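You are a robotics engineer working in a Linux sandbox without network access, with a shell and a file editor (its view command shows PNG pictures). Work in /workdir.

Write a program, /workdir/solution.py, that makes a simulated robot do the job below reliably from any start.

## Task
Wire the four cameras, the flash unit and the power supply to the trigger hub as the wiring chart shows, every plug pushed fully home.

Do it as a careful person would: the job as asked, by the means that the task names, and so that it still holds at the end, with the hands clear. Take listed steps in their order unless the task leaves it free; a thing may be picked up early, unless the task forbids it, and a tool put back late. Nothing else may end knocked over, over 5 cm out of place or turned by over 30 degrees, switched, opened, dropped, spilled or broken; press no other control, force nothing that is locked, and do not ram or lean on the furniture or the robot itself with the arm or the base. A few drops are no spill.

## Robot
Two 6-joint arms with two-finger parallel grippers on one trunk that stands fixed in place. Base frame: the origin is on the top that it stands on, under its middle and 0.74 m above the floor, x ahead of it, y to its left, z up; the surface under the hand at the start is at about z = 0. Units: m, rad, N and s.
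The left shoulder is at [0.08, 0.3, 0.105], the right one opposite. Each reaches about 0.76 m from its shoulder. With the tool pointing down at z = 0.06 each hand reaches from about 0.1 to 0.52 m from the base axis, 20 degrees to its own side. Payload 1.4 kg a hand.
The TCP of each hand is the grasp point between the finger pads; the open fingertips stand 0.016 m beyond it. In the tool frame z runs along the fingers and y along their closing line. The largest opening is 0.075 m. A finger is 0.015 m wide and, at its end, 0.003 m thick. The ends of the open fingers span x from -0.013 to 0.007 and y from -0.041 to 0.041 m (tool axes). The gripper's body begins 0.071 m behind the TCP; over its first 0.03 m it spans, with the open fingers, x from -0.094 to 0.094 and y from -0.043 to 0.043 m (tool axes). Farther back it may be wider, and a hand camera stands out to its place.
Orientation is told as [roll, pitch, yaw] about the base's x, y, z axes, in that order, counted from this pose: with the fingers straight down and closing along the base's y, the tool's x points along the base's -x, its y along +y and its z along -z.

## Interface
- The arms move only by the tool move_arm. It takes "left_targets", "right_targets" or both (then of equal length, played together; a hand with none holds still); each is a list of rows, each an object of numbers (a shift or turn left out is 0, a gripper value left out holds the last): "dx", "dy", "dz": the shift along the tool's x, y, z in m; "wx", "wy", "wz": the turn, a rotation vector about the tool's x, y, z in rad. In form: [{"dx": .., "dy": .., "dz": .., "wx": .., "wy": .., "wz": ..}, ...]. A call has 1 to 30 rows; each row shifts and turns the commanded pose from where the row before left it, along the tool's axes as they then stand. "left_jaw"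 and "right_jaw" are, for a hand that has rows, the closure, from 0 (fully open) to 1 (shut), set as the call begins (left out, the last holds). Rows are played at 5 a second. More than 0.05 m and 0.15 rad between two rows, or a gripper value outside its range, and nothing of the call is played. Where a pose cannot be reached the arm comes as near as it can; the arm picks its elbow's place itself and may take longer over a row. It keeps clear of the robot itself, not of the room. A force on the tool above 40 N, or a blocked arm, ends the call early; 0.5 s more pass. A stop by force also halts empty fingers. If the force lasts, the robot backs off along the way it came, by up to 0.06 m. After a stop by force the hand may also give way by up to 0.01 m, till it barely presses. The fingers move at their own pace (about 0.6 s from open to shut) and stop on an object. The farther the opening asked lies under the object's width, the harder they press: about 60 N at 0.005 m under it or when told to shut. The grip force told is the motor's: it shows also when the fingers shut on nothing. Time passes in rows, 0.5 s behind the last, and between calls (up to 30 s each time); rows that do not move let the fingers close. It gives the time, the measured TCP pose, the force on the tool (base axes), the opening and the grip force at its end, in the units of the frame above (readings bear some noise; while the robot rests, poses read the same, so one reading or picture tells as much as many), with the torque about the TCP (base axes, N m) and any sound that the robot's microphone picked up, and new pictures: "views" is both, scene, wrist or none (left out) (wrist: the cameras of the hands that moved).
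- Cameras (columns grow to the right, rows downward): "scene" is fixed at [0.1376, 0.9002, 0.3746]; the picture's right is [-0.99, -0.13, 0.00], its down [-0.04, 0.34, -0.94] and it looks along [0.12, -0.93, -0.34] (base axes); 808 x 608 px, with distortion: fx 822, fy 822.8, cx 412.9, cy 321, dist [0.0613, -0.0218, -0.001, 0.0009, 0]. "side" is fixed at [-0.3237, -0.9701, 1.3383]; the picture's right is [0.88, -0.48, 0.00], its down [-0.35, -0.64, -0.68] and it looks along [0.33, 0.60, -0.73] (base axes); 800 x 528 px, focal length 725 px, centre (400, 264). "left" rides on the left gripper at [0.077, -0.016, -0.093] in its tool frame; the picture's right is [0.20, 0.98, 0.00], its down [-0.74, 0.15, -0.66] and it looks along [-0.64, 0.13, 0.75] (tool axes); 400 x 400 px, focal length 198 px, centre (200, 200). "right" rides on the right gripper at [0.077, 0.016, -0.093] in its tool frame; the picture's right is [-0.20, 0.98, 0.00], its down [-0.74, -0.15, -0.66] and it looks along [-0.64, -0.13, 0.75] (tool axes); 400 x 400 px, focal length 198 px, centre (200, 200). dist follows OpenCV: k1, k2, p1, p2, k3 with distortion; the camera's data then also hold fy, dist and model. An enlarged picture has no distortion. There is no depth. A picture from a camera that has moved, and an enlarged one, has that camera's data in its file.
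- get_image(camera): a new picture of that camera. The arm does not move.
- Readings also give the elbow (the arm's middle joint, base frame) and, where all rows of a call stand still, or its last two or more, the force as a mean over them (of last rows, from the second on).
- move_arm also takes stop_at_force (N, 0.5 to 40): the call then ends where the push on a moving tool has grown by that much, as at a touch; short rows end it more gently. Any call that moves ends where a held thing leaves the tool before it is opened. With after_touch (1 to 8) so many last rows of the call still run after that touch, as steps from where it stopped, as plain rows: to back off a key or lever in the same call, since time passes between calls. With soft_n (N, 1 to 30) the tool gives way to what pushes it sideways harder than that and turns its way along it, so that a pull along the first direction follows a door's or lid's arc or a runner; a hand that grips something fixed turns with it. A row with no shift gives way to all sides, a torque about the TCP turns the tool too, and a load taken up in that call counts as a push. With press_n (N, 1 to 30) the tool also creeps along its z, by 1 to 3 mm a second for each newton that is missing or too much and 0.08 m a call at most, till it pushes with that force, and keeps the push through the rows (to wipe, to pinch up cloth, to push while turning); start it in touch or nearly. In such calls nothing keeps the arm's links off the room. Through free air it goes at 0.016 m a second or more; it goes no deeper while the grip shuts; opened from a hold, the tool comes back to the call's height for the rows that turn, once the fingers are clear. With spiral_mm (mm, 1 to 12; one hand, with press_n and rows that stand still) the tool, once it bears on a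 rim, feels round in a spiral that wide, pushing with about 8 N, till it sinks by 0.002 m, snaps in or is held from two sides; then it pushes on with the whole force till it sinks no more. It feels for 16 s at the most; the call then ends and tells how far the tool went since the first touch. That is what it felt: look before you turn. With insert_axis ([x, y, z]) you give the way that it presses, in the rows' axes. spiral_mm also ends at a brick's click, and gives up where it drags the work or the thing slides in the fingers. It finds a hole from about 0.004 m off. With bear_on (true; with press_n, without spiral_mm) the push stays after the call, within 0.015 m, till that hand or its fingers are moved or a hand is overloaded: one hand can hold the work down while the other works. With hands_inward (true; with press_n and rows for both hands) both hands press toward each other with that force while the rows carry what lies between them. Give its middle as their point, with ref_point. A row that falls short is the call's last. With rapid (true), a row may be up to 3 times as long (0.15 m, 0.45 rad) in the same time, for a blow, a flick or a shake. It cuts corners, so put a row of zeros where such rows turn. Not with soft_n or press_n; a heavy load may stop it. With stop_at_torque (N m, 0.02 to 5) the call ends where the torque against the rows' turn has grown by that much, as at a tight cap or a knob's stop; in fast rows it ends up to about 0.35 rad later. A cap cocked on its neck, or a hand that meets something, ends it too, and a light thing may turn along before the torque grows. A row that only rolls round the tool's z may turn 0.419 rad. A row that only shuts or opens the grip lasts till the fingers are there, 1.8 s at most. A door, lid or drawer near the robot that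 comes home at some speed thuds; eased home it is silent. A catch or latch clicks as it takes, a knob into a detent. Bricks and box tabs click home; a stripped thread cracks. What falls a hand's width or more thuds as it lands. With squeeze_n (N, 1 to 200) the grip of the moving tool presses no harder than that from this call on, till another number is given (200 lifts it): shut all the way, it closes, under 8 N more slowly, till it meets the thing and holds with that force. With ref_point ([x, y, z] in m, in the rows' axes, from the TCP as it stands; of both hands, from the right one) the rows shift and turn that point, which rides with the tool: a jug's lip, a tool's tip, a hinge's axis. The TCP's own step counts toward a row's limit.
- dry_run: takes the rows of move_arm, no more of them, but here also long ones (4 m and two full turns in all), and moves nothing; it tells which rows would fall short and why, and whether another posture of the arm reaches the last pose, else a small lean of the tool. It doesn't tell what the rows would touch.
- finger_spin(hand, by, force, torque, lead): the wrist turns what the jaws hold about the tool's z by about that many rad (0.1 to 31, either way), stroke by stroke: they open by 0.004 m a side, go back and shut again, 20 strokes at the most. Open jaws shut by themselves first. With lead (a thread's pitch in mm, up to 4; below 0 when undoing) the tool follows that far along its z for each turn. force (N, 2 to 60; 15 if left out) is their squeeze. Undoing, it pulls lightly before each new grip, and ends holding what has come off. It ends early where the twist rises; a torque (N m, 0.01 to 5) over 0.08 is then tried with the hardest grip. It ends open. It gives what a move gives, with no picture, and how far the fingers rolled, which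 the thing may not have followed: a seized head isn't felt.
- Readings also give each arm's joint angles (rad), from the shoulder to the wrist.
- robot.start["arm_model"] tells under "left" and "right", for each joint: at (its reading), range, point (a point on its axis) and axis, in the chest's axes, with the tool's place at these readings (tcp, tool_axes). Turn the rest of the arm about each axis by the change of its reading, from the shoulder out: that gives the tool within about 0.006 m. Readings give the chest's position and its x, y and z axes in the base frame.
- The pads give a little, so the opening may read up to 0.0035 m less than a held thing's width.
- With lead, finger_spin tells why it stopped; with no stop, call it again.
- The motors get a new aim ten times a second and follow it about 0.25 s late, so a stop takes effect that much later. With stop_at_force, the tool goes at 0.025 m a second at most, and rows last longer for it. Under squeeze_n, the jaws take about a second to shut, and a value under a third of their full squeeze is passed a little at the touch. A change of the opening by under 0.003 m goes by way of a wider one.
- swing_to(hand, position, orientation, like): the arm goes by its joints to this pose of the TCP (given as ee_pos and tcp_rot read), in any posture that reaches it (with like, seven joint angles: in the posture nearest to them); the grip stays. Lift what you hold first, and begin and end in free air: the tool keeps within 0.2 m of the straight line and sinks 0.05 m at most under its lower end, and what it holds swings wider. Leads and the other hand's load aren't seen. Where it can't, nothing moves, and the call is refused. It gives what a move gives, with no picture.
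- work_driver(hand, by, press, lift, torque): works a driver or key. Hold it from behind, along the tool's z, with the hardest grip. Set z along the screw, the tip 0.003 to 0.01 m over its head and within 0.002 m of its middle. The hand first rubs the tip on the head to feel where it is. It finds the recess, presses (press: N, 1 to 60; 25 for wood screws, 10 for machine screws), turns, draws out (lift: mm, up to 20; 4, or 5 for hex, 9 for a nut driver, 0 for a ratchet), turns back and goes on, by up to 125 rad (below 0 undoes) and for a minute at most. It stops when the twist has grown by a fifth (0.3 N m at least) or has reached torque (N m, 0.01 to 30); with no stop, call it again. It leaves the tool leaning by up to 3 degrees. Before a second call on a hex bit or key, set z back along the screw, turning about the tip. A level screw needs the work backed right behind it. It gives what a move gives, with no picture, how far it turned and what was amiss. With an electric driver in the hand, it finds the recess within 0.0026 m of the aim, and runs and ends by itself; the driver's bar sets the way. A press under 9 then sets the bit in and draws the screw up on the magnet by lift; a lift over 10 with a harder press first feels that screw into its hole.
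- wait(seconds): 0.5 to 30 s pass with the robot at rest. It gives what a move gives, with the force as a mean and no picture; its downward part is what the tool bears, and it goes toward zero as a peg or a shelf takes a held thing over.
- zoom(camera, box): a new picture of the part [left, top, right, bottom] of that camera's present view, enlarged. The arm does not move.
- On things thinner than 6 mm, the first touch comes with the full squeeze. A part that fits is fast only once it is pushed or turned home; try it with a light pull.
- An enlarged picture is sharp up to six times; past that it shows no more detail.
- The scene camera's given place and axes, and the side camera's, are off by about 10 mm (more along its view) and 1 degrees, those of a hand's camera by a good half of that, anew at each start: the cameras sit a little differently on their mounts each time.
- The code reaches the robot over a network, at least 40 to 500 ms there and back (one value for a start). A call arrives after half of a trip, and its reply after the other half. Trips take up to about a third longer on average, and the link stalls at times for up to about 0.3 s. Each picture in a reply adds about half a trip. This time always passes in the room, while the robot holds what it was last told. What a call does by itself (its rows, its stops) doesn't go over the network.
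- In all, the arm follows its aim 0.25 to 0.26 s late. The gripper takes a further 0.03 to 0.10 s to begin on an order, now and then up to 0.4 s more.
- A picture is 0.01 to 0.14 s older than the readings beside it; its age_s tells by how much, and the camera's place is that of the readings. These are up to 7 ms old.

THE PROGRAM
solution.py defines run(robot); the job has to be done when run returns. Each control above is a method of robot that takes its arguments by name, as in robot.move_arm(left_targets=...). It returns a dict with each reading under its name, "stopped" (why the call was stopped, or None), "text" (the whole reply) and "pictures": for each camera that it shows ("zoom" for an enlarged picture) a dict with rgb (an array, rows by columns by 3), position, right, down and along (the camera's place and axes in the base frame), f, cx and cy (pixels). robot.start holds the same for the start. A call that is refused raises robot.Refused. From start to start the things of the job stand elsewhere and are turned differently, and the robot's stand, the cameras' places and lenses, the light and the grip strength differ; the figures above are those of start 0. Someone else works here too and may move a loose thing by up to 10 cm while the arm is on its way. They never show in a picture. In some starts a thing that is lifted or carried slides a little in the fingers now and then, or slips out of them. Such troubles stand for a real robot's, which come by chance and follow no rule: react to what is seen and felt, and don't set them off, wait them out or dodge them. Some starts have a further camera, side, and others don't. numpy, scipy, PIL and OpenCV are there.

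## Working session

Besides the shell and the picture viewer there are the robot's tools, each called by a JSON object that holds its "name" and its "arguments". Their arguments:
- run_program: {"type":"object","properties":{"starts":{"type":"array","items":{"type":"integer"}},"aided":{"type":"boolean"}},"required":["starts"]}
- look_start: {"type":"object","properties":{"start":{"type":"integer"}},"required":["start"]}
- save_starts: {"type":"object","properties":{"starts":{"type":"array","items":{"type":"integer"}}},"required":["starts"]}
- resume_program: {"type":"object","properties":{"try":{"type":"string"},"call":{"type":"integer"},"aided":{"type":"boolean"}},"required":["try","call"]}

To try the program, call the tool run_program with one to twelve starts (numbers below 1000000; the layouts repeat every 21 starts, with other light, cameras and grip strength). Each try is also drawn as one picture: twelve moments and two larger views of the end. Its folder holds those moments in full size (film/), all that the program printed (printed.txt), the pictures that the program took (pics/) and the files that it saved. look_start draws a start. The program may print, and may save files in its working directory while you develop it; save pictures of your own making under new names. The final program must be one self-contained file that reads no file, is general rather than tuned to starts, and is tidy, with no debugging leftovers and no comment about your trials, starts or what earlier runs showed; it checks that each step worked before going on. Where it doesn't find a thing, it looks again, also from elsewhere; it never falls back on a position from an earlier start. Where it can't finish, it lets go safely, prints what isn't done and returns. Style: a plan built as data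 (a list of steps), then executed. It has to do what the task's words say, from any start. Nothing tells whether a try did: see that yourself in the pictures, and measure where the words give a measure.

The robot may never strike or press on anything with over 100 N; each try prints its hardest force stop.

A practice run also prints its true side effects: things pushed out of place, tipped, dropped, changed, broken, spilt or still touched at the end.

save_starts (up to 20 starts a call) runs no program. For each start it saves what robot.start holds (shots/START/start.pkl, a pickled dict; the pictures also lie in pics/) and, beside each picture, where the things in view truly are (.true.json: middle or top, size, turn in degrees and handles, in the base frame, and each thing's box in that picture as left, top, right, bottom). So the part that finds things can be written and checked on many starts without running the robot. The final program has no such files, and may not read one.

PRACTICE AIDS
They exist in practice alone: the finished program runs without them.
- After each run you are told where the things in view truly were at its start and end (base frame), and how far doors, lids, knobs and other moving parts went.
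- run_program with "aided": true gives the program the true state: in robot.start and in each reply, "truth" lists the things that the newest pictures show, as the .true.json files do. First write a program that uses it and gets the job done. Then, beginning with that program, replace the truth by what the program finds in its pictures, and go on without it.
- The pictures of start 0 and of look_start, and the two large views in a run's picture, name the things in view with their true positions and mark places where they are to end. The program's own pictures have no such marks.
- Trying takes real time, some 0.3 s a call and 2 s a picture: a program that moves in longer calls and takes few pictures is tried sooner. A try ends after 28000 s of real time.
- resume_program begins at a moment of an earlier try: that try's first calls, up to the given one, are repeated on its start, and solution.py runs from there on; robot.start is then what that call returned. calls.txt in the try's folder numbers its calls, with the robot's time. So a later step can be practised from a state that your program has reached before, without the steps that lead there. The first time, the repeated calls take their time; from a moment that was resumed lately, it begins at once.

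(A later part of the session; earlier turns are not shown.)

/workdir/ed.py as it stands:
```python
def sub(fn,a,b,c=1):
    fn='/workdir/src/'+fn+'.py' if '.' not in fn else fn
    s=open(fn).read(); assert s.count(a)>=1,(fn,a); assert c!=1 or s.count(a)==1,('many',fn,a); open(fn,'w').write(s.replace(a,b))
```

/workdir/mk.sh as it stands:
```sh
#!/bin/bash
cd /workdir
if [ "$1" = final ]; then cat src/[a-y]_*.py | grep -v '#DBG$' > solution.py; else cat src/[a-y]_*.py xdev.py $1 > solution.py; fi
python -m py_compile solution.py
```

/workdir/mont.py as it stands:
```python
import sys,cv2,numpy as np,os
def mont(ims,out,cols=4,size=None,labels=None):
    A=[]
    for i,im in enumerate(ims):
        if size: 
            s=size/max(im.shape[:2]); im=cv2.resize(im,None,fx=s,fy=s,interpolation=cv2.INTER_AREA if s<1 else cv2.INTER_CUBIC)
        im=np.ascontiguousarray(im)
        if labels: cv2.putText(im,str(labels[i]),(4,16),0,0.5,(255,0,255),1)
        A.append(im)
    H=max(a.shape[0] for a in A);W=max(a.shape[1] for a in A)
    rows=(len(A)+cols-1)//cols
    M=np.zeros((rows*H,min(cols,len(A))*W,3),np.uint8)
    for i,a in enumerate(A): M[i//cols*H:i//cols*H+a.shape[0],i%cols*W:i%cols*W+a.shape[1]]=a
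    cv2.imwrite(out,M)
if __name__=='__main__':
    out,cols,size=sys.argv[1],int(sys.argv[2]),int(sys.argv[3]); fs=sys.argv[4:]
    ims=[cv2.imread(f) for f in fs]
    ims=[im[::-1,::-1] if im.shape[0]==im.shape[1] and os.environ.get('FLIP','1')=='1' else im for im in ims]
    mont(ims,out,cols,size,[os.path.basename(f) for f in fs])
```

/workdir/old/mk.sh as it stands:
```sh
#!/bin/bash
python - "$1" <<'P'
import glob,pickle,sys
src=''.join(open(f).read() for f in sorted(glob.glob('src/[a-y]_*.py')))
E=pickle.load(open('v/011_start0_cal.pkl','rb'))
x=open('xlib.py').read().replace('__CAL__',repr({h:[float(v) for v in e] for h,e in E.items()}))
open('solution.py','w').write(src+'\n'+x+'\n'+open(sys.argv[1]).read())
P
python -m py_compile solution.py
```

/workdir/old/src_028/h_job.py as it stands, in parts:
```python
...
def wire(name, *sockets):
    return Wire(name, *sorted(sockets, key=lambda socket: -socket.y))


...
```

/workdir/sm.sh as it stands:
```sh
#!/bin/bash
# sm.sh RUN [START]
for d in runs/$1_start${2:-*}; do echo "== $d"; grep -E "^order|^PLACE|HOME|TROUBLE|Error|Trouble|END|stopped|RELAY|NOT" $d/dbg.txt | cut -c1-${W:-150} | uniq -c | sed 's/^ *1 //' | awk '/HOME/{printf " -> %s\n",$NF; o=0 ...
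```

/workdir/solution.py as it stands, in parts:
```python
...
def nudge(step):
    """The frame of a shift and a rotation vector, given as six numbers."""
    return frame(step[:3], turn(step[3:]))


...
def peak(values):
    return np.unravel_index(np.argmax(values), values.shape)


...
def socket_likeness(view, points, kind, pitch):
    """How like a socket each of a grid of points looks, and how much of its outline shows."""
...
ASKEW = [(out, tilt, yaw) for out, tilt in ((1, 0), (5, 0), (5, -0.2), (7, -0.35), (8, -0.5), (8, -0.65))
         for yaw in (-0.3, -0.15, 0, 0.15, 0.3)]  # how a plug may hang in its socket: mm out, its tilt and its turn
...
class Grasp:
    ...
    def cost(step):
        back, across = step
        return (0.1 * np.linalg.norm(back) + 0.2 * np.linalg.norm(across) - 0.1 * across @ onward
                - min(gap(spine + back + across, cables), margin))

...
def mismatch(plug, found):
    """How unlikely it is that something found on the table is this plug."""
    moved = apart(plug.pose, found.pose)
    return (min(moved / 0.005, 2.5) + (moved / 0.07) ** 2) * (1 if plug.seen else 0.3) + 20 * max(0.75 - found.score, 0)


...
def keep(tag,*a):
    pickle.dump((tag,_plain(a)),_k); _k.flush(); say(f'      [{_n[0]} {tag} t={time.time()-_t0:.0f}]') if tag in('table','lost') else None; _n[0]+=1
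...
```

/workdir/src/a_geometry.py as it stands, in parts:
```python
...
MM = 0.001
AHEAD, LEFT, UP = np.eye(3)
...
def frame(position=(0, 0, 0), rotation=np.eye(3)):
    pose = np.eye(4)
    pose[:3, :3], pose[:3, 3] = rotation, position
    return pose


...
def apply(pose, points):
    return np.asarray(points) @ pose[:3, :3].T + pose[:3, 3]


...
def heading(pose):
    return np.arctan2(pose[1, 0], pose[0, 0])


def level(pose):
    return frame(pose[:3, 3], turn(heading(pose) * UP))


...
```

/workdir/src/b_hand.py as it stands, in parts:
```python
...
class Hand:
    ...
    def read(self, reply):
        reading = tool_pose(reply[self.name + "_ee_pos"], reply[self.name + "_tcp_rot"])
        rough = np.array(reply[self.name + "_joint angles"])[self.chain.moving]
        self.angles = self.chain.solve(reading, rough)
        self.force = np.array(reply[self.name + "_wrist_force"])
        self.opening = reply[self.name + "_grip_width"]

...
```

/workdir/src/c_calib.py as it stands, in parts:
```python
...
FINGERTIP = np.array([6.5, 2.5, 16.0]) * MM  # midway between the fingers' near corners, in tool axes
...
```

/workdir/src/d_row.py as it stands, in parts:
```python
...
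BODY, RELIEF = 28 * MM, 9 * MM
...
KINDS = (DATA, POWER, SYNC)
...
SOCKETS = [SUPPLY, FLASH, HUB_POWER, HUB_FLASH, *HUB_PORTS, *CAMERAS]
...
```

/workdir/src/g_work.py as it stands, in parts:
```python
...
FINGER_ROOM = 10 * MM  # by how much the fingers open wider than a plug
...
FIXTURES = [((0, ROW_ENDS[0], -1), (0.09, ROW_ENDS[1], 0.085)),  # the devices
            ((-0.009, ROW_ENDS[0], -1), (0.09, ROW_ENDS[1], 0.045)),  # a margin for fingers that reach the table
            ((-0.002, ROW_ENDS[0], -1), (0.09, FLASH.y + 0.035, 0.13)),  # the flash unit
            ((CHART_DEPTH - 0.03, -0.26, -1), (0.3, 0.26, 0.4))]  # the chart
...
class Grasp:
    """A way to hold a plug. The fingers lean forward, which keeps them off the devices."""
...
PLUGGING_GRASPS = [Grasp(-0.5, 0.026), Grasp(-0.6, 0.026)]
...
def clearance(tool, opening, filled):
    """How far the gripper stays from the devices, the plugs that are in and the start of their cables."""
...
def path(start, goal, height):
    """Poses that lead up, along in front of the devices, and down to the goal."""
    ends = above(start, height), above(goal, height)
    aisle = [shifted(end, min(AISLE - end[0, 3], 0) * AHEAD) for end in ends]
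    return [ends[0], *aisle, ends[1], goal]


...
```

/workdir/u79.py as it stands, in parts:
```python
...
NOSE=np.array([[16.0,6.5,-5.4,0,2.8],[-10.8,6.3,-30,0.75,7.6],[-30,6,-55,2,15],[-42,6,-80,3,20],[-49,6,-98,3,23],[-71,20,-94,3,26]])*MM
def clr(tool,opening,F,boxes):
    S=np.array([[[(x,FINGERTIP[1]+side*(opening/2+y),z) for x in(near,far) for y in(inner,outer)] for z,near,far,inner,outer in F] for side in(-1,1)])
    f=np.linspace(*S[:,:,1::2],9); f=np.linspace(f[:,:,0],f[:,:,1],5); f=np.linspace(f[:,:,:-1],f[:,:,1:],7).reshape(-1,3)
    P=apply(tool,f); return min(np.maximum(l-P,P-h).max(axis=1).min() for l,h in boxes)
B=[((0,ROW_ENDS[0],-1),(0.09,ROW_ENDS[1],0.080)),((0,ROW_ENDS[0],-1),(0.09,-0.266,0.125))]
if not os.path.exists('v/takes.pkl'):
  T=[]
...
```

```bash
cd /workdir && cat > u80.py <<'E'
from dev import *
src=open('u79.py').read()
exec(src[:src.index("if not os.path.exists")])
T=pickle.load(open('v/takes.pkl','rb')); KK={k.name:k for k in KINDS}
N2=np.array([[16.0,6.5,-5.4,0,2.8],[-10.8,6.3,-30,0.75,7.6],[-30,6,-47,2,15],[-42,6,-72,3,20],[-49,6,-90,3,23],[-71,20,-94,3,26]])*MM
R=[]
for t in T:
    if not t['down'] and not t['stop']: continue
    kind=KK[t['kind']]; tool=level(t['pose'])@Grasp(*t['g']).tool(kind); o=kind.width+FINGER_ROOM
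    R.append((clr(tool,o,NOSE,B)*1000,clr(tool,o,N2,B)*1000,clearance(tool,o,())*1000,t))
R.sort(key=lambda r:r[1]); print(len(R))
for a,a2,b,t in R[:45]: print(f"{a:5.1f} {a2:5.1f} {b:5.1f}",t['run'],t['kind'],t['g'][:2],round(t['g'][2],1),np.round(apply(t['pose'],-BODY/2*AHEAD)[:2]*1000),round(np.degrees(heading(t['pose']))),'P'*t['parted'],'STOP'*t['stop'],t['down'][:1],t['down'][-1:] if len(t['down'])>1 else '')
# at sockets
for s in SOCKETS:
  for g in PLUGGING_GRASPS:
    tool=frame(s.place)@g.tool(s.kind); print(s.name,g.pitch,round(clr(tool,s.kind.width+FINGER_ROOM,N2,B)*1000,1),round(clearance(tool,s.kind.width,())*1000,1),end=' | ')
  print()
E
python u80.py; ./sm.sh 039 154 | grep -v "^PLACE.* -> 1$" | head -40
```

```text
1065
 -8.4  -5.8  -3.3 033_start66 power (-0.5, 0.05) 0.0 [ 12. 348.] 1   [[0.4, -1.8, 6.3]] [[-2.0, -1.4, 3.1]]
 -7.3  -5.7  -3.3 035_start87 power (-0.5, 0.05) 0.0 [ 11. 349.] 1   [[0.0, -2.3, 9.0]] [[-1.6, -1.8, 6.9]]
 -7.7  -5.7  -3.2 035_start87 power (-0.5, 0.05) 0.0 [ 11. 348.] 1   [[0.1, -3.5, 9.1]] [[-1.0, -3.3, 7.0]]
 -7.3  -5.7  -3.2 035_start87 power (-0.5, 0.05) 0.0 [ 11. 349.] 1   [[-0.0, -3.7, 8.7]] [[-1.5, -2.8, 6.3]]
 -7.2  -5.6  -3.3 035_start87 power (-0.5, 0.05) 0.0 [ 11. 348.] 1   [[-0.1, -2.8, 8.3]] [[-0.9, -3.1, 7.0]]
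 -7.0  -5.4  -3.0 035_start87 power (-0.5, 0.05) 0.0 [ 11. 348.] 1   [[0.1, -3.0, 7.7]] [[-1.5, -2.7, 5.8]]
 -6.5  -5.1  -1.9 035_start93 power (-0.5, 0.026) 0.0 [-17. 259.] -8   [[1.1, -2.8, 6.8]] [[-0.2, -2.3, 4.9]]
 -6.0  -4.4  -2.2 035_start87 power (-0.5, 0.05) 0.0 [ 10. 349.] 1   [[0.5, -1.6, 6.9]] [[-0.9, -1.3, 5.1]]
 -5.4  -4.1  -0.8 033_start72 power (-0.5, 0.026) 0.0 [-18. 258.] -8   [[-0.9, -0.4, 1.2]] 
 -8.0  -3.6   2.7 039_start154 sync (-0.6, 0.026) 0.0 [ -34. -268.] -42   [[4.9, 4.0, 14.0]] [[6.8, 4.6, 13.0]]
 -6.9  -2.9   3.5 039_start154 sync (-0.6, 0.026) 0.0 [ -35. -270.] -38  STOP [] 
 -4.9  -2.5   2.4 035_start89 data (-0.5, 0.026) 0.0 [ -31. -211.] -38   [[0.4, -1.3, 0.4]] 
 -4.5  -2.1   1.2 034_start79 power (-0.5, 0.026) 0.0 [-19. 334.] -36   [[0.4, -1.6, 1.6]] 
 -4.5  -1.9   2.9 037_start133 data (-0.5, 0.026) 0.0 [-22. 150.] -8   [[-0.2, -0.1, -1.5]] 
 -8.8  -1.9   1.6 039_start118 sync (-0.5, 0.026) 0.0 [ -46. -312.] -12   [[0.7, 1.6, -0.2]] 
 -5.9  -1.8   3.5 039_start154 sync (-0.6, 0.026) 0.0 [ -34. -269.] -38   [[5.4, 1.8, 13.0]] [[6.1, 5.5, 11.8]]
 -4.7  -1.7   3.3 035_start87 data (-0.5, 0.026) 0.0 [-25.  32.] 15   [[-0.1, 0.8, 0.4]] 
 -2.2  -1.5   5.1 034_start76 power (-0.5, 0.026) 0.0 [-30. 197.] 28   [[-0.2, 0.2, 0.8]] 
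 -2.2  -1.4   5.2 039_start100 data (-0.5, 0.026) 0.0 [ -31. -176.] -27   [[-0.9, -0.7, 0.8]] 
 -5.1  -1.4   2.8 034_start78 data (-0.5, 0.026) 0.0 [-24. 100.] 14   [[-0.2, 0.2, -0.3]] 
 -6.9  -1.1   3.8 034_start71 sync (-0.5, 0.026) 0.0 [ -41. -273.] -8   [[-0.5, -0.7, -0.4]] 
 -1.6  -0.8   5.7 039_start118 power (-0.5, 0.026) 0.0 [-31. 198.] 28   [[1.1, 0.1, 0.3]] 
 -2.4  -0.8   5.3 039_start127 data (-0.5, 0.026) 0.0 [-32.  97.] -28   [[0.0, -0.1, -0.1]] 
 -1.4  -0.7   5.9 034_start79 data (-0.5, 0.026) 0.0 [ -32. -177.] -27   [[-0.9, -1.0, -0.3]] 
 -6.5  -0.6   4.2 037_start71 sync (-0.5, 0.026) 0.0 [ -42. -273.] -7   [[0.9, 1.5, 0.6]] 
 -1.3  -0.6   6.1 035_start97 power (-0.5, 0.026) 0.0 [-31. 198.] 28   [[-0.3, 0.7, 0.1]] 
 -6.4  -0.5   4.4 035_start92 sync (-0.5, 0.026) 0.0 [ -42. -271.] -7   [[1.5, 0.4, 0.2]] 
 -1.8  -0.3   5.1 039_start124 data (-0.5, 0.026) 0.0 [-23. 165.] 5   [[0.1, 1.2, -0.3]] 
 -1.9   0.1   5.8 033_start64 data (-0.5, 0.026) 0.0 [-33.  98.] -27   [[-0.4, -0.0, -0.3]] 
 -6.8   0.1   4.1 035_start97 sync (-0.5, 0.026) 0.0 [ -46. -312.] -9   [[0.6, 0.9, 0.0]] 
 -5.7   0.2   5.1 038_start71 sync (-0.5, 0.026) 0.0 [ -43. -272.] -7   [[1.2, 1.5, 0.2]] 
 -6.6   0.4   4.3 039_start100 sync (-0.5, 0.026) 0.0 [ -47. -309.] -9   [[0.2, 0.2, -0.5]] 
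 -1.2   0.6   6.0 033_start66 data (-0.5, 0.026) 0.0 [-24.  31.] 5   [[0.4, 0.4, -0.7]] 
 -1.1   0.6   6.4 033_start68 data (-0.5, 0.026) 0.0 [ -26. -161.] -8   [[0.2, -0.0, -0.1]] 
 -6.3   0.7   4.6 034_start76 sync (-0.5, 0.026) 0.0 [ -47. -312.] -9   [[1.0, 0.7, 0.3]] 
 -1.6   0.8   6.5 036_start106 data (-0.5, 0.026) 0.0 [-33.  98.] -27   [[1.6, -0.2, 0.7]] 
 -4.4   1.0   5.6 034_start83 sync (-0.5, 0.026) 0.0 [ -46. -313.] 10   [[1.0, 0.0, 0.7]] 
 -1.6   1.2   3.1 036_start110 data (-0.6, 0.026) 0.0 [ -24. -223.] -25   [[0.5, -0.1, 0.8]] 
 -5.6   1.4   5.3 034_start79 sync (-0.5, 0.026) 0.0 [ -48. -308.] -9   [[0.4, 0.3, 0.7]] 
 -1.7   1.4   3.4 039_start131 data (-0.6, 0.026) 0.0 [ -24. -224.] -26   [[0.2, -0.7, 0.3]] 
 -1.5   1.4   6.3 033_start66 data (-0.5, 0.026) 0.0 [-23. -36.] 0   [[0.9, -1.2, -0.6]] 
 -0.0   1.5   9.6 034_start81 data (-0.5, 0.026) 0.0 [-36. 155.] -25   [[-0.2, -2.0, -0.2]] 
  0.3   1.6   5.5 038_start133 data (-0.6, 0.026) 0.0 [-25. 171.] 21   [[-0.4, 2.5, 0.1]] 
 -0.3   1.6   9.0 036_start108 power (-0.5, 0.063) 0.0 [ 12. 349.] 1   [[0.5, -0.2, 2.3]] 
 -1.7   1.7   7.4 036_start114 power (-0.5, 0.026) 0.0 [-26. 190.] -8   [[-0.0, -0.7, -0.2]] 
the supply's OUT -0.5 6.8 6.6 | the supply's OUT -0.6 11.0 7.2 | 
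the flash's SYNC -0.5 -4.3 4.8 | the flash's SYNC -0.6 0.9 7.2 | 
POWER -0.5 6.8 6.6 | POWER -0.6 11.0 7.2 | 
FLASH -0.5 6.8 6.6 | FLASH -0.6 11.0 7.2 | 
CAM 1 -0.5 6.8 6.6 | CAM 1 -0.6 11.0 7.4 | 
CAM 2 -0.5 6.8 6.6 | CAM 2 -0.6 11.0 7.4 | 
CAM 3 -0.5 6.8 6.6 | CAM 3 -0.6 11.0 7.4 | 
CAM 4 -0.5 6.8 6.6 | CAM 4 -0.6 11.0 7.4 | 
camera 1 from the left -0.5 6.8 6.6 | camera 1 from the left -0.6 11.0 7.4 | 
camera 2 from the left -0.5 6.8 6.6 | camera 2 from the left -0.6 11.0 7.4 | 
camera 3 from the left -0.5 6.8 6.6 | camera 3 from the left -0.6 11.0 7.4 | 
camera 4 from the left -0.5 4.0 5.2 | camera 4 from the left -0.6 6.2 7.4 | 
== runs/039_start154
order 7.67 [('yellow', -143), ('flash', -209), ('blue', 70), ('red', 216), ('green', 86), ('power', 374)]
PLACE sync [ -43.8 -275.     6. ] 0 -> the flash's SYNC right -0.5 110
TROUBLE the lead is caught
PLACE sync [ -47.5 -208.8    6. ] 5 -> FLASH right -0.5 44 -> 2
PLACE sync [ -35.  -268.8    6. ] -35 -> the flash's SYNC right -0.6 104
TROUBLE the right arm stopped: stopped in row 6 (right hand): the force on the tool passed its limit at 40 N (the readings are from after the stop); t
PLACE sync [ -35.  -268.8    6. ] -35 -> the flash's SYNC right -0.6 104
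TROUBLE something is in the fingers' way
PLACE sync [ -35.  -267.5    6. ] -40 -> the flash's SYNC right -0.6 103
TROUBLE something is in the fingers' way
RELAY sync [ -33.8 -265.     6. ] -40 -> [ -70. -265.    6.] -39 right -0.5 0.05 0 the flash's SYNC
RELAY data [-123.8   85.     5.5] 15 -> [-107.5  110.     5.5] 21 left -0.5 0.026 0.0 camera 2 from the left
PLACE data [-112.5  105.     5.5] 20 -> camera 2 from the left left -0.5 25
TROUBLE something is in the fingers' way
END 1663 cpu 165
```

```bash
cd /workdir && cat > u81.py <<'E'
from dev import *
T=pickle.load(open('v/takes.pkl','rb')); KK={k.name:k for k in KINDS}
near=[t for t in T if (t['down'] or t['stop']) and t['pose'][1,3]<-0.2 and t['pose'][0,3]>-0.06]
print(len(near))
def nose(t,nx,nz,ny):
    kind=KK[t['kind']]; tool=level(t['pose'])@Grasp(*t['g']).tool(kind); o=kind.width+FINGER_ROOM
    P=apply(tool,[(nx*MM,FINGERTIP[1]+y,nz*MM) for y in np.linspace(-1,1,9)*(o/2+ny*MM)])
    l,h=FIXTURES[2]
    return np.maximum(l-P,P-h).max(axis=1).min()*1000, P
for t in sorted(near,key=lambda t:nose(t,-90,-49,23)[0])[:40]:
    c,P=nose(t,-90,-49,23)
    print(f"{c:5.1f} {nose(t,-84,-49,33)[0]:5.1f} {nose(t,-80,-49,43)[0]:5.1f}",t['run'],t['kind'],t['g'][:2],round(t['g'][2],1),np.round(apply(t['pose'],-BODY/2*AHEAD)[:2]*1000),round(np.degrees(heading(t['pose']))),'STOP'*t['stop'],t['down'][:1],np.round(P[[0,-1]]*1000).tolist())
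E
python u81.py; ls runs/039_start154/film | head -20
```

```text
86
 -4.6  -2.4   2.0 039_start154 sync (-0.6, 0.026) 0.0 [ -34. -268.] -42  [[4.9, 4.0, 14.0]] [[-33.0, -314.0, 110.0], [12.0, -263.0, 110.0]]
 -3.9  -0.9   0.4 039_start118 sync (-0.5, 0.026) 0.0 [ -46. -312.] -12  [[0.7, 1.6, -0.2]] [[-12.0, -354.0, 105.0], [2.0, -287.0, 105.0]]
 -3.9  -1.5   2.4 039_start154 sync (-0.6, 0.026) 0.0 [ -35. -270.] -38 STOP [] [[-31.0, -316.0, 110.0], [11.0, -262.0, 110.0]]
 -3.1   1.8   4.9 034_start71 sync (-0.5, 0.026) 0.0 [ -41. -273.] -8  [[-0.5, -0.7, -0.4]] [[-5.0, -312.0, 105.0], [4.0, -245.0, 105.0]]
 -2.8  -1.7   3.4 039_start154 sync (-0.6, 0.026) 0.0 [ -34. -269.] -38  [[5.4, 1.8, 13.0]] [[-31.0, -315.0, 110.0], [11.0, -261.0, 110.0]]
 -2.6   2.3   5.4 037_start71 sync (-0.5, 0.026) 0.0 [ -42. -273.] -7  [[0.9, 1.5, 0.6]] [[-5.0, -312.0, 105.0], [4.0, -245.0, 105.0]]
 -2.5   2.4   5.6 035_start92 sync (-0.5, 0.026) 0.0 [ -42. -271.] -7  [[1.5, 0.4, 0.2]] [[-5.0, -310.0, 105.0], [4.0, -243.0, 105.0]]
 -1.9   1.8   3.8 035_start97 sync (-0.5, 0.026) 0.0 [ -46. -312.] -9  [[0.6, 0.9, 0.0]] [[-10.0, -352.0, 105.0], [-0.0, -285.0, 105.0]]
 -1.8   3.1   6.3 038_start71 sync (-0.5, 0.026) 0.0 [ -43. -272.] -7  [[1.2, 1.5, 0.2]] [[-6.0, -311.0, 105.0], [3.0, -244.0, 105.0]]
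 -1.6   2.0   4.5 039_start100 sync (-0.5, 0.026) 0.0 [ -47. -309.] -9  [[0.2, 0.2, -0.5]] [[-11.0, -349.0, 104.0], [-0.0, -282.0, 104.0]]
 -1.3   2.3   4.3 034_start76 sync (-0.5, 0.026) 0.0 [ -47. -312.] -9  [[1.0, 0.7, 0.3]] [[-11.0, -352.0, 105.0], [-1.0, -285.0, 105.0]]
 -0.6   3.0   4.9 034_start79 sync (-0.5, 0.026) 0.0 [ -48. -308.] -9  [[0.4, 0.3, 0.7]] [[-12.0, -348.0, 105.0], [-1.0, -281.0, 105.0]]
 -0.2   4.8   7.4 034_start83 sync (-0.5, 0.026) 0.0 [ -46. -313.] 10  [[1.0, 0.0, 0.7]] [[0.0, -339.0, 104.0], [-11.0, -272.0, 104.0]]
  0.3   5.5   9.0 039_start154 sync (-0.5, 0.026) 0.0 [ -44. -275.] 0  [[0.6, -0.1, 0.5]] [[-2.0, -308.0, 105.0], [-3.0, -240.0, 105.0]]
  0.4   5.6   9.1 033_start70 sync (-0.5, 0.026) 0.0 [ -44. -274.] 0  [[2.1, -0.7, -0.3]] [[-2.0, -308.0, 104.0], [-3.0, -240.0, 104.0]]
  0.4   5.6   9.1 035_start91 sync (-0.5, 0.026) 0.0 [ -44. -274.] 0  [[0.6, -0.6, 0.2]] [[-2.0, -308.0, 104.0], [-3.0, -240.0, 104.0]]
  0.7   5.7   7.5 034_start81 sync (-0.5, 0.05) 0.0 [ -35. -308.] 30  [[1.4, -0.2, 0.6]] [[-3.0, -328.0, 105.0], [-36.0, -269.0, 105.0]]
  1.1   6.2   9.7 037_start133 sync (-0.5, 0.026) 0.0 [ -45. -275.] 0  [[-0.1, 0.2, -0.3]] [[-3.0, -308.0, 105.0], [-4.0, -240.0, 105.0]]
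  1.3   6.4   9.8 036_start112 sync (-0.5, 0.026) 0.0 [ -45. -274.] 1  [[1.8, -0.5, 0.6]] [[-3.0, -308.0, 105.0], [-4.0, -240.0, 105.0]]
  1.7   7.0  10.5 038_start133 sync (-0.5, 0.026) 0.0 [ -45. -275.] 0  [[0.6, 0.1, 0.9]] [[-4.0, -308.0, 105.0], [-4.0, -240.0, 105.0]]
  1.8   7.0  10.5 036_start133 sync (-0.5, 0.026) 0.0 [ -45. -275.] 0  [[0.9, -0.5, 0.1]] [[-4.0, -309.0, 105.0], [-4.0, -241.0, 105.0]]
  3.2  -1.9  -7.9 034_start71 sync (-0.6, 0.026) 0.0 [ -51. -325.] -53  [[0.8, -3.0, 0.8]] [[-60.0, -370.0, 110.0], [-5.0, -329.0, 110.0]]
  3.3  -1.5  -7.4 035_start93 sync (-0.5, 0.05) 0.0 [ -43. -331.] -53  [[0.1, -1.6, 0.1]] [[-60.0, -366.0, 104.0], [-5.0, -325.0, 104.0]]
  3.3   9.1  12.8 039_start135 sync (-0.5, 0.05) 0.0 [ -20. -346.] 17  [[1.3, 0.1, 0.4]] [[7.0, -374.0, 104.0], [-13.0, -309.0, 104.0]]
  3.5   9.2  13.3 035_start93 sync (-0.5, 0.05) 0.0 [ -20. -347.] 17  [[1.3, -0.3, 0.2]] [[7.0, -375.0, 104.0], [-13.0, -310.0, 104.0]]
  3.6  -1.4  -7.3 035_start92 sync (-0.6, 0.026) 0.0 [ -51. -323.] -53  [[-0.6, -3.7, -0.5]] [[-60.0, -368.0, 110.0], [-6.0, -327.0, 110.0]]
  3.8  -1.2  -7.1 038_start71 sync (-0.6, 0.026) 0.0 [ -52. -324.] -53  [[-0.2, -2.9, -0.3]] [[-60.0, -369.0, 110.0], [-6.0, -328.0, 110.0]]
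  3.8   9.5  13.4 033_start72 sync (-0.5, 0.05) 0.0 [ -20. -347.] 16  [[1.0, -1.3, 0.6]] [[6.0, -375.0, 104.0], [-13.0, -309.0, 104.0]]
  4.0   9.7  11.9 036_start114 sync (-0.5, 0.05) 0.0 [ -20. -345.] 17  [[1.3, 0.1, 1.6]] [[6.0, -373.0, 104.0], [-13.0, -308.0, 104.0]]
  4.7  -1.1  -7.8 037_start71 sync (-0.6, 0.026) 0.0 [ -52. -318.] -58  [[0.2, -2.8, -0.2]] [[-64.0, -362.0, 111.0], [-7.0, -326.0, 111.0]]
  5.0   6.2  12.1 039_start154 sync (-0.5, 0.05) 0.0 [ -32. -267.] -43  [[1.5, -1.4, 0.6]] [[-42.0, -304.0, 106.0], [4.0, -254.0, 106.0]]
  5.2   2.8   7.5 036_start114 sync (-0.5, 0.026) 0.0 [ -61. -318.] 40  [[-0.1, -1.4, 0.2]] [[-7.0, -318.0, 106.0], [-51.0, -266.0, 106.0]]
  5.6   9.6  13.5 036_start110 data (-0.6, 0.026) 0.0 [ -24. -223.] -25  [[0.5, -0.1, 0.8]] [[-12.0, -269.0, 110.0], [20.0, -203.0, 110.0]]
  6.4   9.1  14.2 039_start131 data (-0.6, 0.026) 0.0 [ -24. -224.] -26  [[0.2, -0.7, 0.3]] [[-12.0, -270.0, 110.0], [20.0, -204.0, 110.0]]
  6.7   2.9  -2.1 034_start81 sync (-0.5, 0.076) 0.0 [ -28. -321.] -47  [[0.1, -2.5, 0.2]] [[-59.0, -338.0, 105.0], [-9.0, -292.0, 105.0]]
  7.3  11.3  16.7 033_start72 sync (-0.5, 0.026) 0.0 [ -54. -336.] 22  [[-0.2, -0.3, -0.0]] [[-3.0, -351.0, 104.0], [-29.0, -289.0, 104.0]]
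  7.3  -1.5  -7.9 035_start86 sync (-0.6, 0.026) 0.0 [ -51. -332.] -55  [[-0.3, -0.3, 0.0]] [[-62.0, -377.0, 110.0], [-6.0, -338.0, 110.0]]
  7.3   2.3  -3.7 037_start65 sync (-0.6, 0.026) 0.0 [ -55. -327.] -53  [[-1.3, -3.1, -0.6]] [[-64.0, -372.0, 110.0], [-9.0, -332.0, 110.0]]
  7.4  10.8  16.7 039_start135 sync (-0.5, 0.026) 0.0 [ -54. -335.] 22  [[1.1, -0.3, 0.3]] [[-3.0, -351.0, 104.0], [-29.0, -288.0, 104.0]]
  7.6  10.5  15.2 035_start93 sync (-0.5, 0.026) 0.0 [ -55. -334.] 23  [[-0.3, 0.7, -0.1]] [[-3.0, -349.0, 104.0], [-30.0, -287.0, 104.0]]
00_0s.png
01_46s.png
02_95s.png
03_172s.png
04_271s.png
05_422s.png
06_651s.png
07_856s.png
08_1056s.png
09_1239s.png
10_1529s.png
11_1853s.png
```

```bash
cd /workdir && cat > u82.py <<'E'
from dev import *
T=pickle.load(open('v/takes.pkl','rb')); KK={k.name:k for k in KINDS}
from collections import Counter
print(Counter((t['g'][0],t['g'][1],round(t['g'][2],1)) for t in T))
def nose(tool,o,nx=-84,nz=-49,ny=23):
    P=apply(tool,[(nx*MM,FINGERTIP[1]+y,nz*MM) for y in np.linspace(-1,1,9)*(o/2+ny*MM)])
    return min(np.maximum(l-P,P-h).max(axis=1).min() for l,h in FIXTURES)*1000
R=[]
for t in T:
    if not t['down'] and not t['stop']: continue
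    kind=KK[t['kind']]; tool=level(t['pose'])@Grasp(*t['g']).tool(kind); o=kind.width+FINGER_ROOM
    R.append((nose(tool,o),clearance(tool,o,())*1000,t))
R.sort(key=lambda r:r[0])
for a,b,t in R[:16]: print(f"{a:5.1f} {b:5.1f}",t['run'],t['kind'],t['g'][:2],round(t['g'][2],1),np.round(apply(t['pose'],-BODY/2*AHEAD)[:2]*1000),round(np.degrees(heading(t['pose']))),'P'*t['parted'],'STOP'*t['stop'],t['down'][:1])
for s in SOCKETS:
  print(s.name,[round(nose(frame(s.place)@g.tool(s.kind),s.kind.width),1) for g in PLUGGING_GRASPS])
E
python u82.py
```

```text
Counter({(-0.5, 0.026, 0.0): 965, (-0.5, 0.05, 0.0): 49, (-0.6, 0.026, 0.0): 38, (-0.25, 0.022, 0.0): 21, (-0.5, 0.076, 0.0): 10, (-0.5, 0.063, 0.0): 8, (0.0, 0.05, 0.0): 5, (-0.5, 0.076, -0.4): 2, (-0.5, 0.076, 0.4): 2, (0.0, 0.076, 0.0): 1, (-0.5, 0.063, 0.8): 1, (-0.5, 0.076, 0.8): 1, (0.0, 0.076, -0.8): 1, (-0.5, 0.063, 0.4): 1, (-0.5, 0.063, -0.4): 1, (0.0, 0.05, 0.8): 1, (0.0, 0.063, 0.8): 1, (0.0, 0.076, 0.8): 1, (-0.5, 0.09, -0.4): 1})
 -1.3   2.7 039_start154 sync (-0.6, 0.026) 0.0 [ -34. -268.] -42   [[4.9, 4.0, 14.0]]
 -0.8   3.5 039_start154 sync (-0.6, 0.026) 0.0 [ -35. -270.] -38  STOP []
  0.2   3.5 039_start154 sync (-0.6, 0.026) 0.0 [ -34. -269.] -38   [[5.4, 1.8, 13.0]]
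  1.2   1.6 039_start118 sync (-0.5, 0.026) 0.0 [ -46. -312.] -12   [[0.7, 1.6, -0.2]]
  2.1   3.8 034_start71 sync (-0.5, 0.026) 0.0 [ -41. -273.] -8   [[-0.5, -0.7, -0.4]]
  2.6   4.2 037_start71 sync (-0.5, 0.026) 0.0 [ -42. -273.] -7   [[0.9, 1.5, 0.6]]
  2.8   4.4 035_start92 sync (-0.5, 0.026) 0.0 [ -42. -271.] -7   [[1.5, 0.4, 0.2]]
  3.3   4.1 035_start97 sync (-0.5, 0.026) 0.0 [ -46. -312.] -9   [[0.6, 0.9, 0.0]]
  3.5   5.1 038_start71 sync (-0.5, 0.026) 0.0 [ -43. -272.] -7   [[1.2, 1.5, 0.2]]
  3.6   4.3 039_start100 sync (-0.5, 0.026) 0.0 [ -47. -309.] -9   [[0.2, 0.2, -0.5]]
  3.9   4.6 034_start76 sync (-0.5, 0.026) 0.0 [ -47. -312.] -9   [[1.0, 0.7, 0.3]]
  4.2   5.6 034_start83 sync (-0.5, 0.026) 0.0 [ -46. -313.] 10   [[1.0, 0.0, 0.7]]
  4.6   5.3 034_start79 sync (-0.5, 0.026) 0.0 [ -48. -308.] -9   [[0.4, 0.3, 0.7]]
  5.3   5.3 034_start81 sync (-0.5, 0.05) 0.0 [ -35. -308.] 30   [[1.4, -0.2, 0.6]]
  5.6   7.3 039_start154 sync (-0.5, 0.026) 0.0 [ -44. -275.] 0   [[0.6, -0.1, 0.5]]
  5.7   7.4 033_start70 sync (-0.5, 0.026) 0.0 [ -44. -274.] 0   [[2.1, -0.7, -0.3]]
the supply's OUT [np.float64(60.6), np.float64(64.9)]
the flash's SYNC [np.float64(15.6), np.float64(19.9)]
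POWER [np.float64(60.6), np.float64(64.9)]
FLASH [np.float64(60.6), np.float64(64.9)]
CAM 1 [np.float64(61.1), np.float64(65.4)]
CAM 2 [np.float64(61.1), np.float64(65.4)]
CAM 3 [np.float64(61.1), np.float64(65.4)]
CAM 4 [np.float64(61.1), np.float64(65.4)]
camera 1 from the left [np.float64(61.1), np.float64(65.4)]
camera 2 from the left [np.float64(61.1), np.float64(65.4)]
camera 3 from the left [np.float64(61.1), np.float64(65.4)]
camera 4 from the left [np.float64(16.1), np.float64(20.4)]
```

```bash
cd /workdir && python - <<'E'
from ed import sub
sub('g_work','''    body = list(itertools.product(np.linspace(-0.094, 0.094, 9), np.linspace(-0.043, 0.043, 5), [-0.071]))
    points = apply(tool, np.r_[fingers, body])
''','''    roots = [(-0.084, FINGERTIP[1] + y, -0.049) for y in np.linspace(-1, 1, 9) * (opening / 2 + 0.023)]
    body = list(itertools.product(np.linspace(-0.094, 0.094, 9), np.linspace(-0.043, 0.043, 5), [-0.071]))
    points = apply(tool, np.r_[fingers, roots, body])
''')
E
./mk.sh final && wc -l solution.py && awk 'length>120{print FILENAME": "FNR": "length}' solution.py; grep -n "DBG\|say(\|keep(\|show(" solution.py
python - <<'E'
import ast,re
s=open('/workdir/solution.py').read(); t=ast.parse(s)
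names=[n.id for n in ast.walk(t) if isinstance(n,ast.Name) and isinstance(n.ctx,ast.Load)]+[n.attr for n in ast.walk(t) if isinstance(n,ast.Attribute) and isinstance(n.ctx,ast.Load)]
S=set(names)
for n in ast.walk(t):
    if isinstance(n,(ast.FunctionDef,ast.ClassDef)) and n.name not in S and not n.name.startswith('__'): print('unused def',n.name)
    if isinstance(n,(ast.Import,ast.ImportFrom)):
        for a in n.names:
            if (a.asname or a.name) not in S: print('unused import',a.name)
    if isinstance(n,ast.Attribute) and isinstance(n.ctx,ast.Store) and n.attr not in S: print('unused attr',n.attr,n.lineno)
for n in t.body:
    if isinstance(n,ast.Assign):
        for x in ast.walk(n):
            if isinstance(x,ast.Name) and isinstance(x.ctx,ast.Store) and x.id not in S: print('unused const',x.id)
for f in ast.walk(t):
    if isinstance(f,ast.FunctionDef):
        L={x.id for x in ast.walk(f) if isinstance(x,ast.Name) and isinstance(x.ctx,ast.Load)}
        for x in ast.walk(f):
            if isinstance(x,ast.Name) and isinstance(x.ctx,ast.Store) and x.id not in L and x.id!='_': print('unused local',f.name,x.id)
        for a in f.args.args:
            if a.arg not in L and a.arg!='self': print('unused arg',f.name,a.arg)
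E
```

```text
1897 solution.py
solution.py: 1344: 121
solution.py: 1616: 122
solution.py: 1646: 121
solution.py: 1671: 123
unused def run
unused local slide fit
unused local sight shown
```

```bash
cd /workdir && python - <<'E'
from ed import sub
sub('g_work','''        pose, fit = max(fits, key=lambda option: option[1] + 0.1 * (option is fits[0]))
''','''        pose, _ = max(fits, key=lambda option: option[1] + 0.1 * (option is fits[0]))
''')
sub('g_work','''        likeness, shown = socket_likeness(view, points, socket.kind, pitch)
        best = peak(likeness * np.exp''','''        likeness, _ = socket_likeness(view, points, socket.kind, pitch)
        best = peak(likeness * np.exp''')
sub('g_work',", round(float(shown[best]), 2)); keep('socket'","); keep('socket'")
sub('g_work','''            guesses = [seat.plug @ nudge([0, 0, 0, 0, tilt, yaw]) @ frame(-out * MM * AHEAD) for out, tilt, yaw in ASKEW]
''','''            guesses = [seat.plug @ nudge([0, 0, 0, 0, tilt, yaw]) @ frame(-out * MM * AHEAD)
                       for out, tilt, yaw in ASKEW]
''')
sub('h_job','''            costs = [[mismatch(plug, other) for other in found] + [8 if plug.seen else 12] * len(known) for plug in known]
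''','''            costs = [[mismatch(plug, other) for other in found] + [8 if plug.seen else 12] * len(known)
                     for plug in known]
''')
sub('h_job','''        return [socket for socket in sorted(empty, key=cost.get) if outward[socket] >= min(-0.02, max(outward.values()))]
''','''        least = min(-0.02, max(outward.values()))
        return [socket for socket in sorted(empty, key=cost.get) if outward[socket] >= least]
''')
sub('h_job','''        partner = next(other for wire in self.wires if socket in wire.sockets for other in wire.sockets if other != socket)
''','''        wire = next(wire for wire in self.wires if socket in wire.sockets)
        partner = next(other for other in wire.sockets if other != socket)
''')
E
./mk.sh && ./mk.sh final && awk 'length>120{print FILENAME": "FNR": "length}' solution.py; cp -r src old/src_040; cp solution.py old/final_040.py; grep -n "#" solution.py | grep -v "# -----" | cut -c1-170
```

```text
101:SAG = np.array([0.0, 3.3, 0.9, 6.7, 10.9, 7.6]) * 1e-3  # rad a link yields for each N m
124:        self.errors = np.zeros(15)  # joint offsets, the camera's shift and turn, the arm's shift
191:        self.free = np.ones(self.rgb.shape[:2], np.float32)  # 0 where the gripper is in the way
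222:JOINT_STIFFNESS = np.array([80.0, 80.0, 80.0, 10.0, 10.0, 10.0])  # N m / rad
225:FOLDED = np.array([0, 0, 0.025, 0, 0, 0])  # brings the hand nearer to its shoulder
226:SNAG = 6.5 * MM  # more than a free arm misses its aim by
238:        self.last_high = self.angles  # the last posture well above the table
376:FINGERTIP = np.array([6.5, 2.5, 16.0]) * MM  # midway between the fingers' near corners, in tool axes
377:# Sections of a finger: z, its near and far x, and its inner and outer y from the opening's edge.
568:HUES = {"red": (0, 14), "yellow": (48, 10), "green": (125, 35), "blue": (220, 30)}  # middle, width
711:ROW_ENDS = (-0.331, 0.336)  # the y between which the devices stand
721:    seen: bool = True  # whether pose is where it was last seen, rather than a guess
722:    failed: tuple = ()  # the grasps that did not get hold of it
723:    moves: int = 0  # how often it has been laid elsewhere
750:    clipped = ramp_up(colours[..., 0], 245, 254)  # there is more red than such a pixel tells
830:        scores *= 0.9 + 0.1 * np.cos(angles)  # in doubt, a plug points to the devices
994:HOVER = 0.07 * UP  # from a grasp to where the hand looks at the plug
995:LIFT = 0.012 * UP  # enough to pass over the plugs on the table
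996:FINGER_ROOM = 10 * MM  # by how much the fingers open wider than a plug
997:EMPTY = 0.3 * MM  # shut fingers read less than this with nothing between them
998:LIGHT_PUSH = 4  # N
999:FLEX = 0.28 * MM  # what the arm yields for each newton of push, unseen by its readings
1001:          (-1.6, 1.6), (1.6, -1.6), (0, 3), (0, -3), (3, 0), (-3, 0)]  # mm left and up
1003:          (0, -4, 0.2)]  # how a plug may move in the fingers: mm ahead, mm up and its tilt
1005:         for yaw in (-0.3, -0.15, 0, 0.15, 0.3)]  # how a plug may hang in its socket: mm out, its tilt and its turn
1006:FIXTURES = [((0, ROW_ENDS[0], -1), (0.09, ROW_ENDS[1], 0.085)),  # the devices
1007:            ((-0.009, ROW_ENDS[0], -1), (0.09, ROW_ENDS[1], 0.045)),  # a margin for fingers that reach the table
1008:            ((-0.002, ROW_ENDS[0], -1), (0.09, FLASH.y + 0.035, 0.13)),  # the flash unit
1009:            ((CHART_DEPTH - 0.03, -0.26, -1), (0.3, 0.26, 0.4))]  # the chart
1010:PLUGGED_SIZES = np.array([(37, 9, 7), (60, 4, 7)]) * MM  # length, half width and half height: plug, stiff end of cable
1017:    back: float  # how far behind the body's front the fingers' near corners take hold
1065:    # Fingers that slide in from behind would shove a cable that crosses there against the plug.
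1095:    fit: float = 0.0  # how well the plug showed there; 0 as long as it has only been felt
1110:        self.held = None  # the held plug's frame in the tool's
1111:        self.depth = 0.0  # the x at which this hand has felt the devices' faces
1134:        back = unit(back) * max(np.linalg.norm(back) - 0.02, 0)  # the fingers are shorter than a plug
1218:        if size(slide) > 0.0022 and self.hand.route([higher]):  # edges behind the plug may have misled the fit
1311:            with contextlib.suppress(Trouble):  # a hard push may be ended as a blocked arm
1370:        with contextlib.suppress(Trouble):  # a hard push may be ended as a blocked arm
1383:# Poses of the left hand in the base frame; the right hand's are their mirror images.
1390:OTHER_LOOKS = [(0, 0, 0), (0.04, 0.04, -0.01), (-0.02, -0.04, -0.02), (0.03, 0.09, 0)]  # shifts for looking again
1391:CHART_LOOKS = [tool_pose((-0.11, y, 0.23), (0, -0.7, 0)) for y in (0.14, 0.07)]  # in the row's frame
1394:DROOP = ((-0.17, -0.145, -0.075, -0.045), (0.003, 0.010, 0.043, SOCKET_HEIGHT))  # x and z along a plugged-in cable
1462:    plugs: list  # from left to right
1534:        self.gripper = {}  # for each hand, a full view in which its open gripper is marked
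1536:        self.hooked = set()  # wires whose leads overlap though they go to opposite sides of the hub
1537:        self.loose = {}  # the plug on the table for each socket that is empty
1538:        self.filled = {}  # the seat of the plug in each other socket
1540:        self.doubted = []  # where a closer look showed no plug
1744:        # A cable on which the fingers stand would be carried to the socket with the plug.
1746:        # A cable that hangs over the plug shows farther ahead than it is.
```

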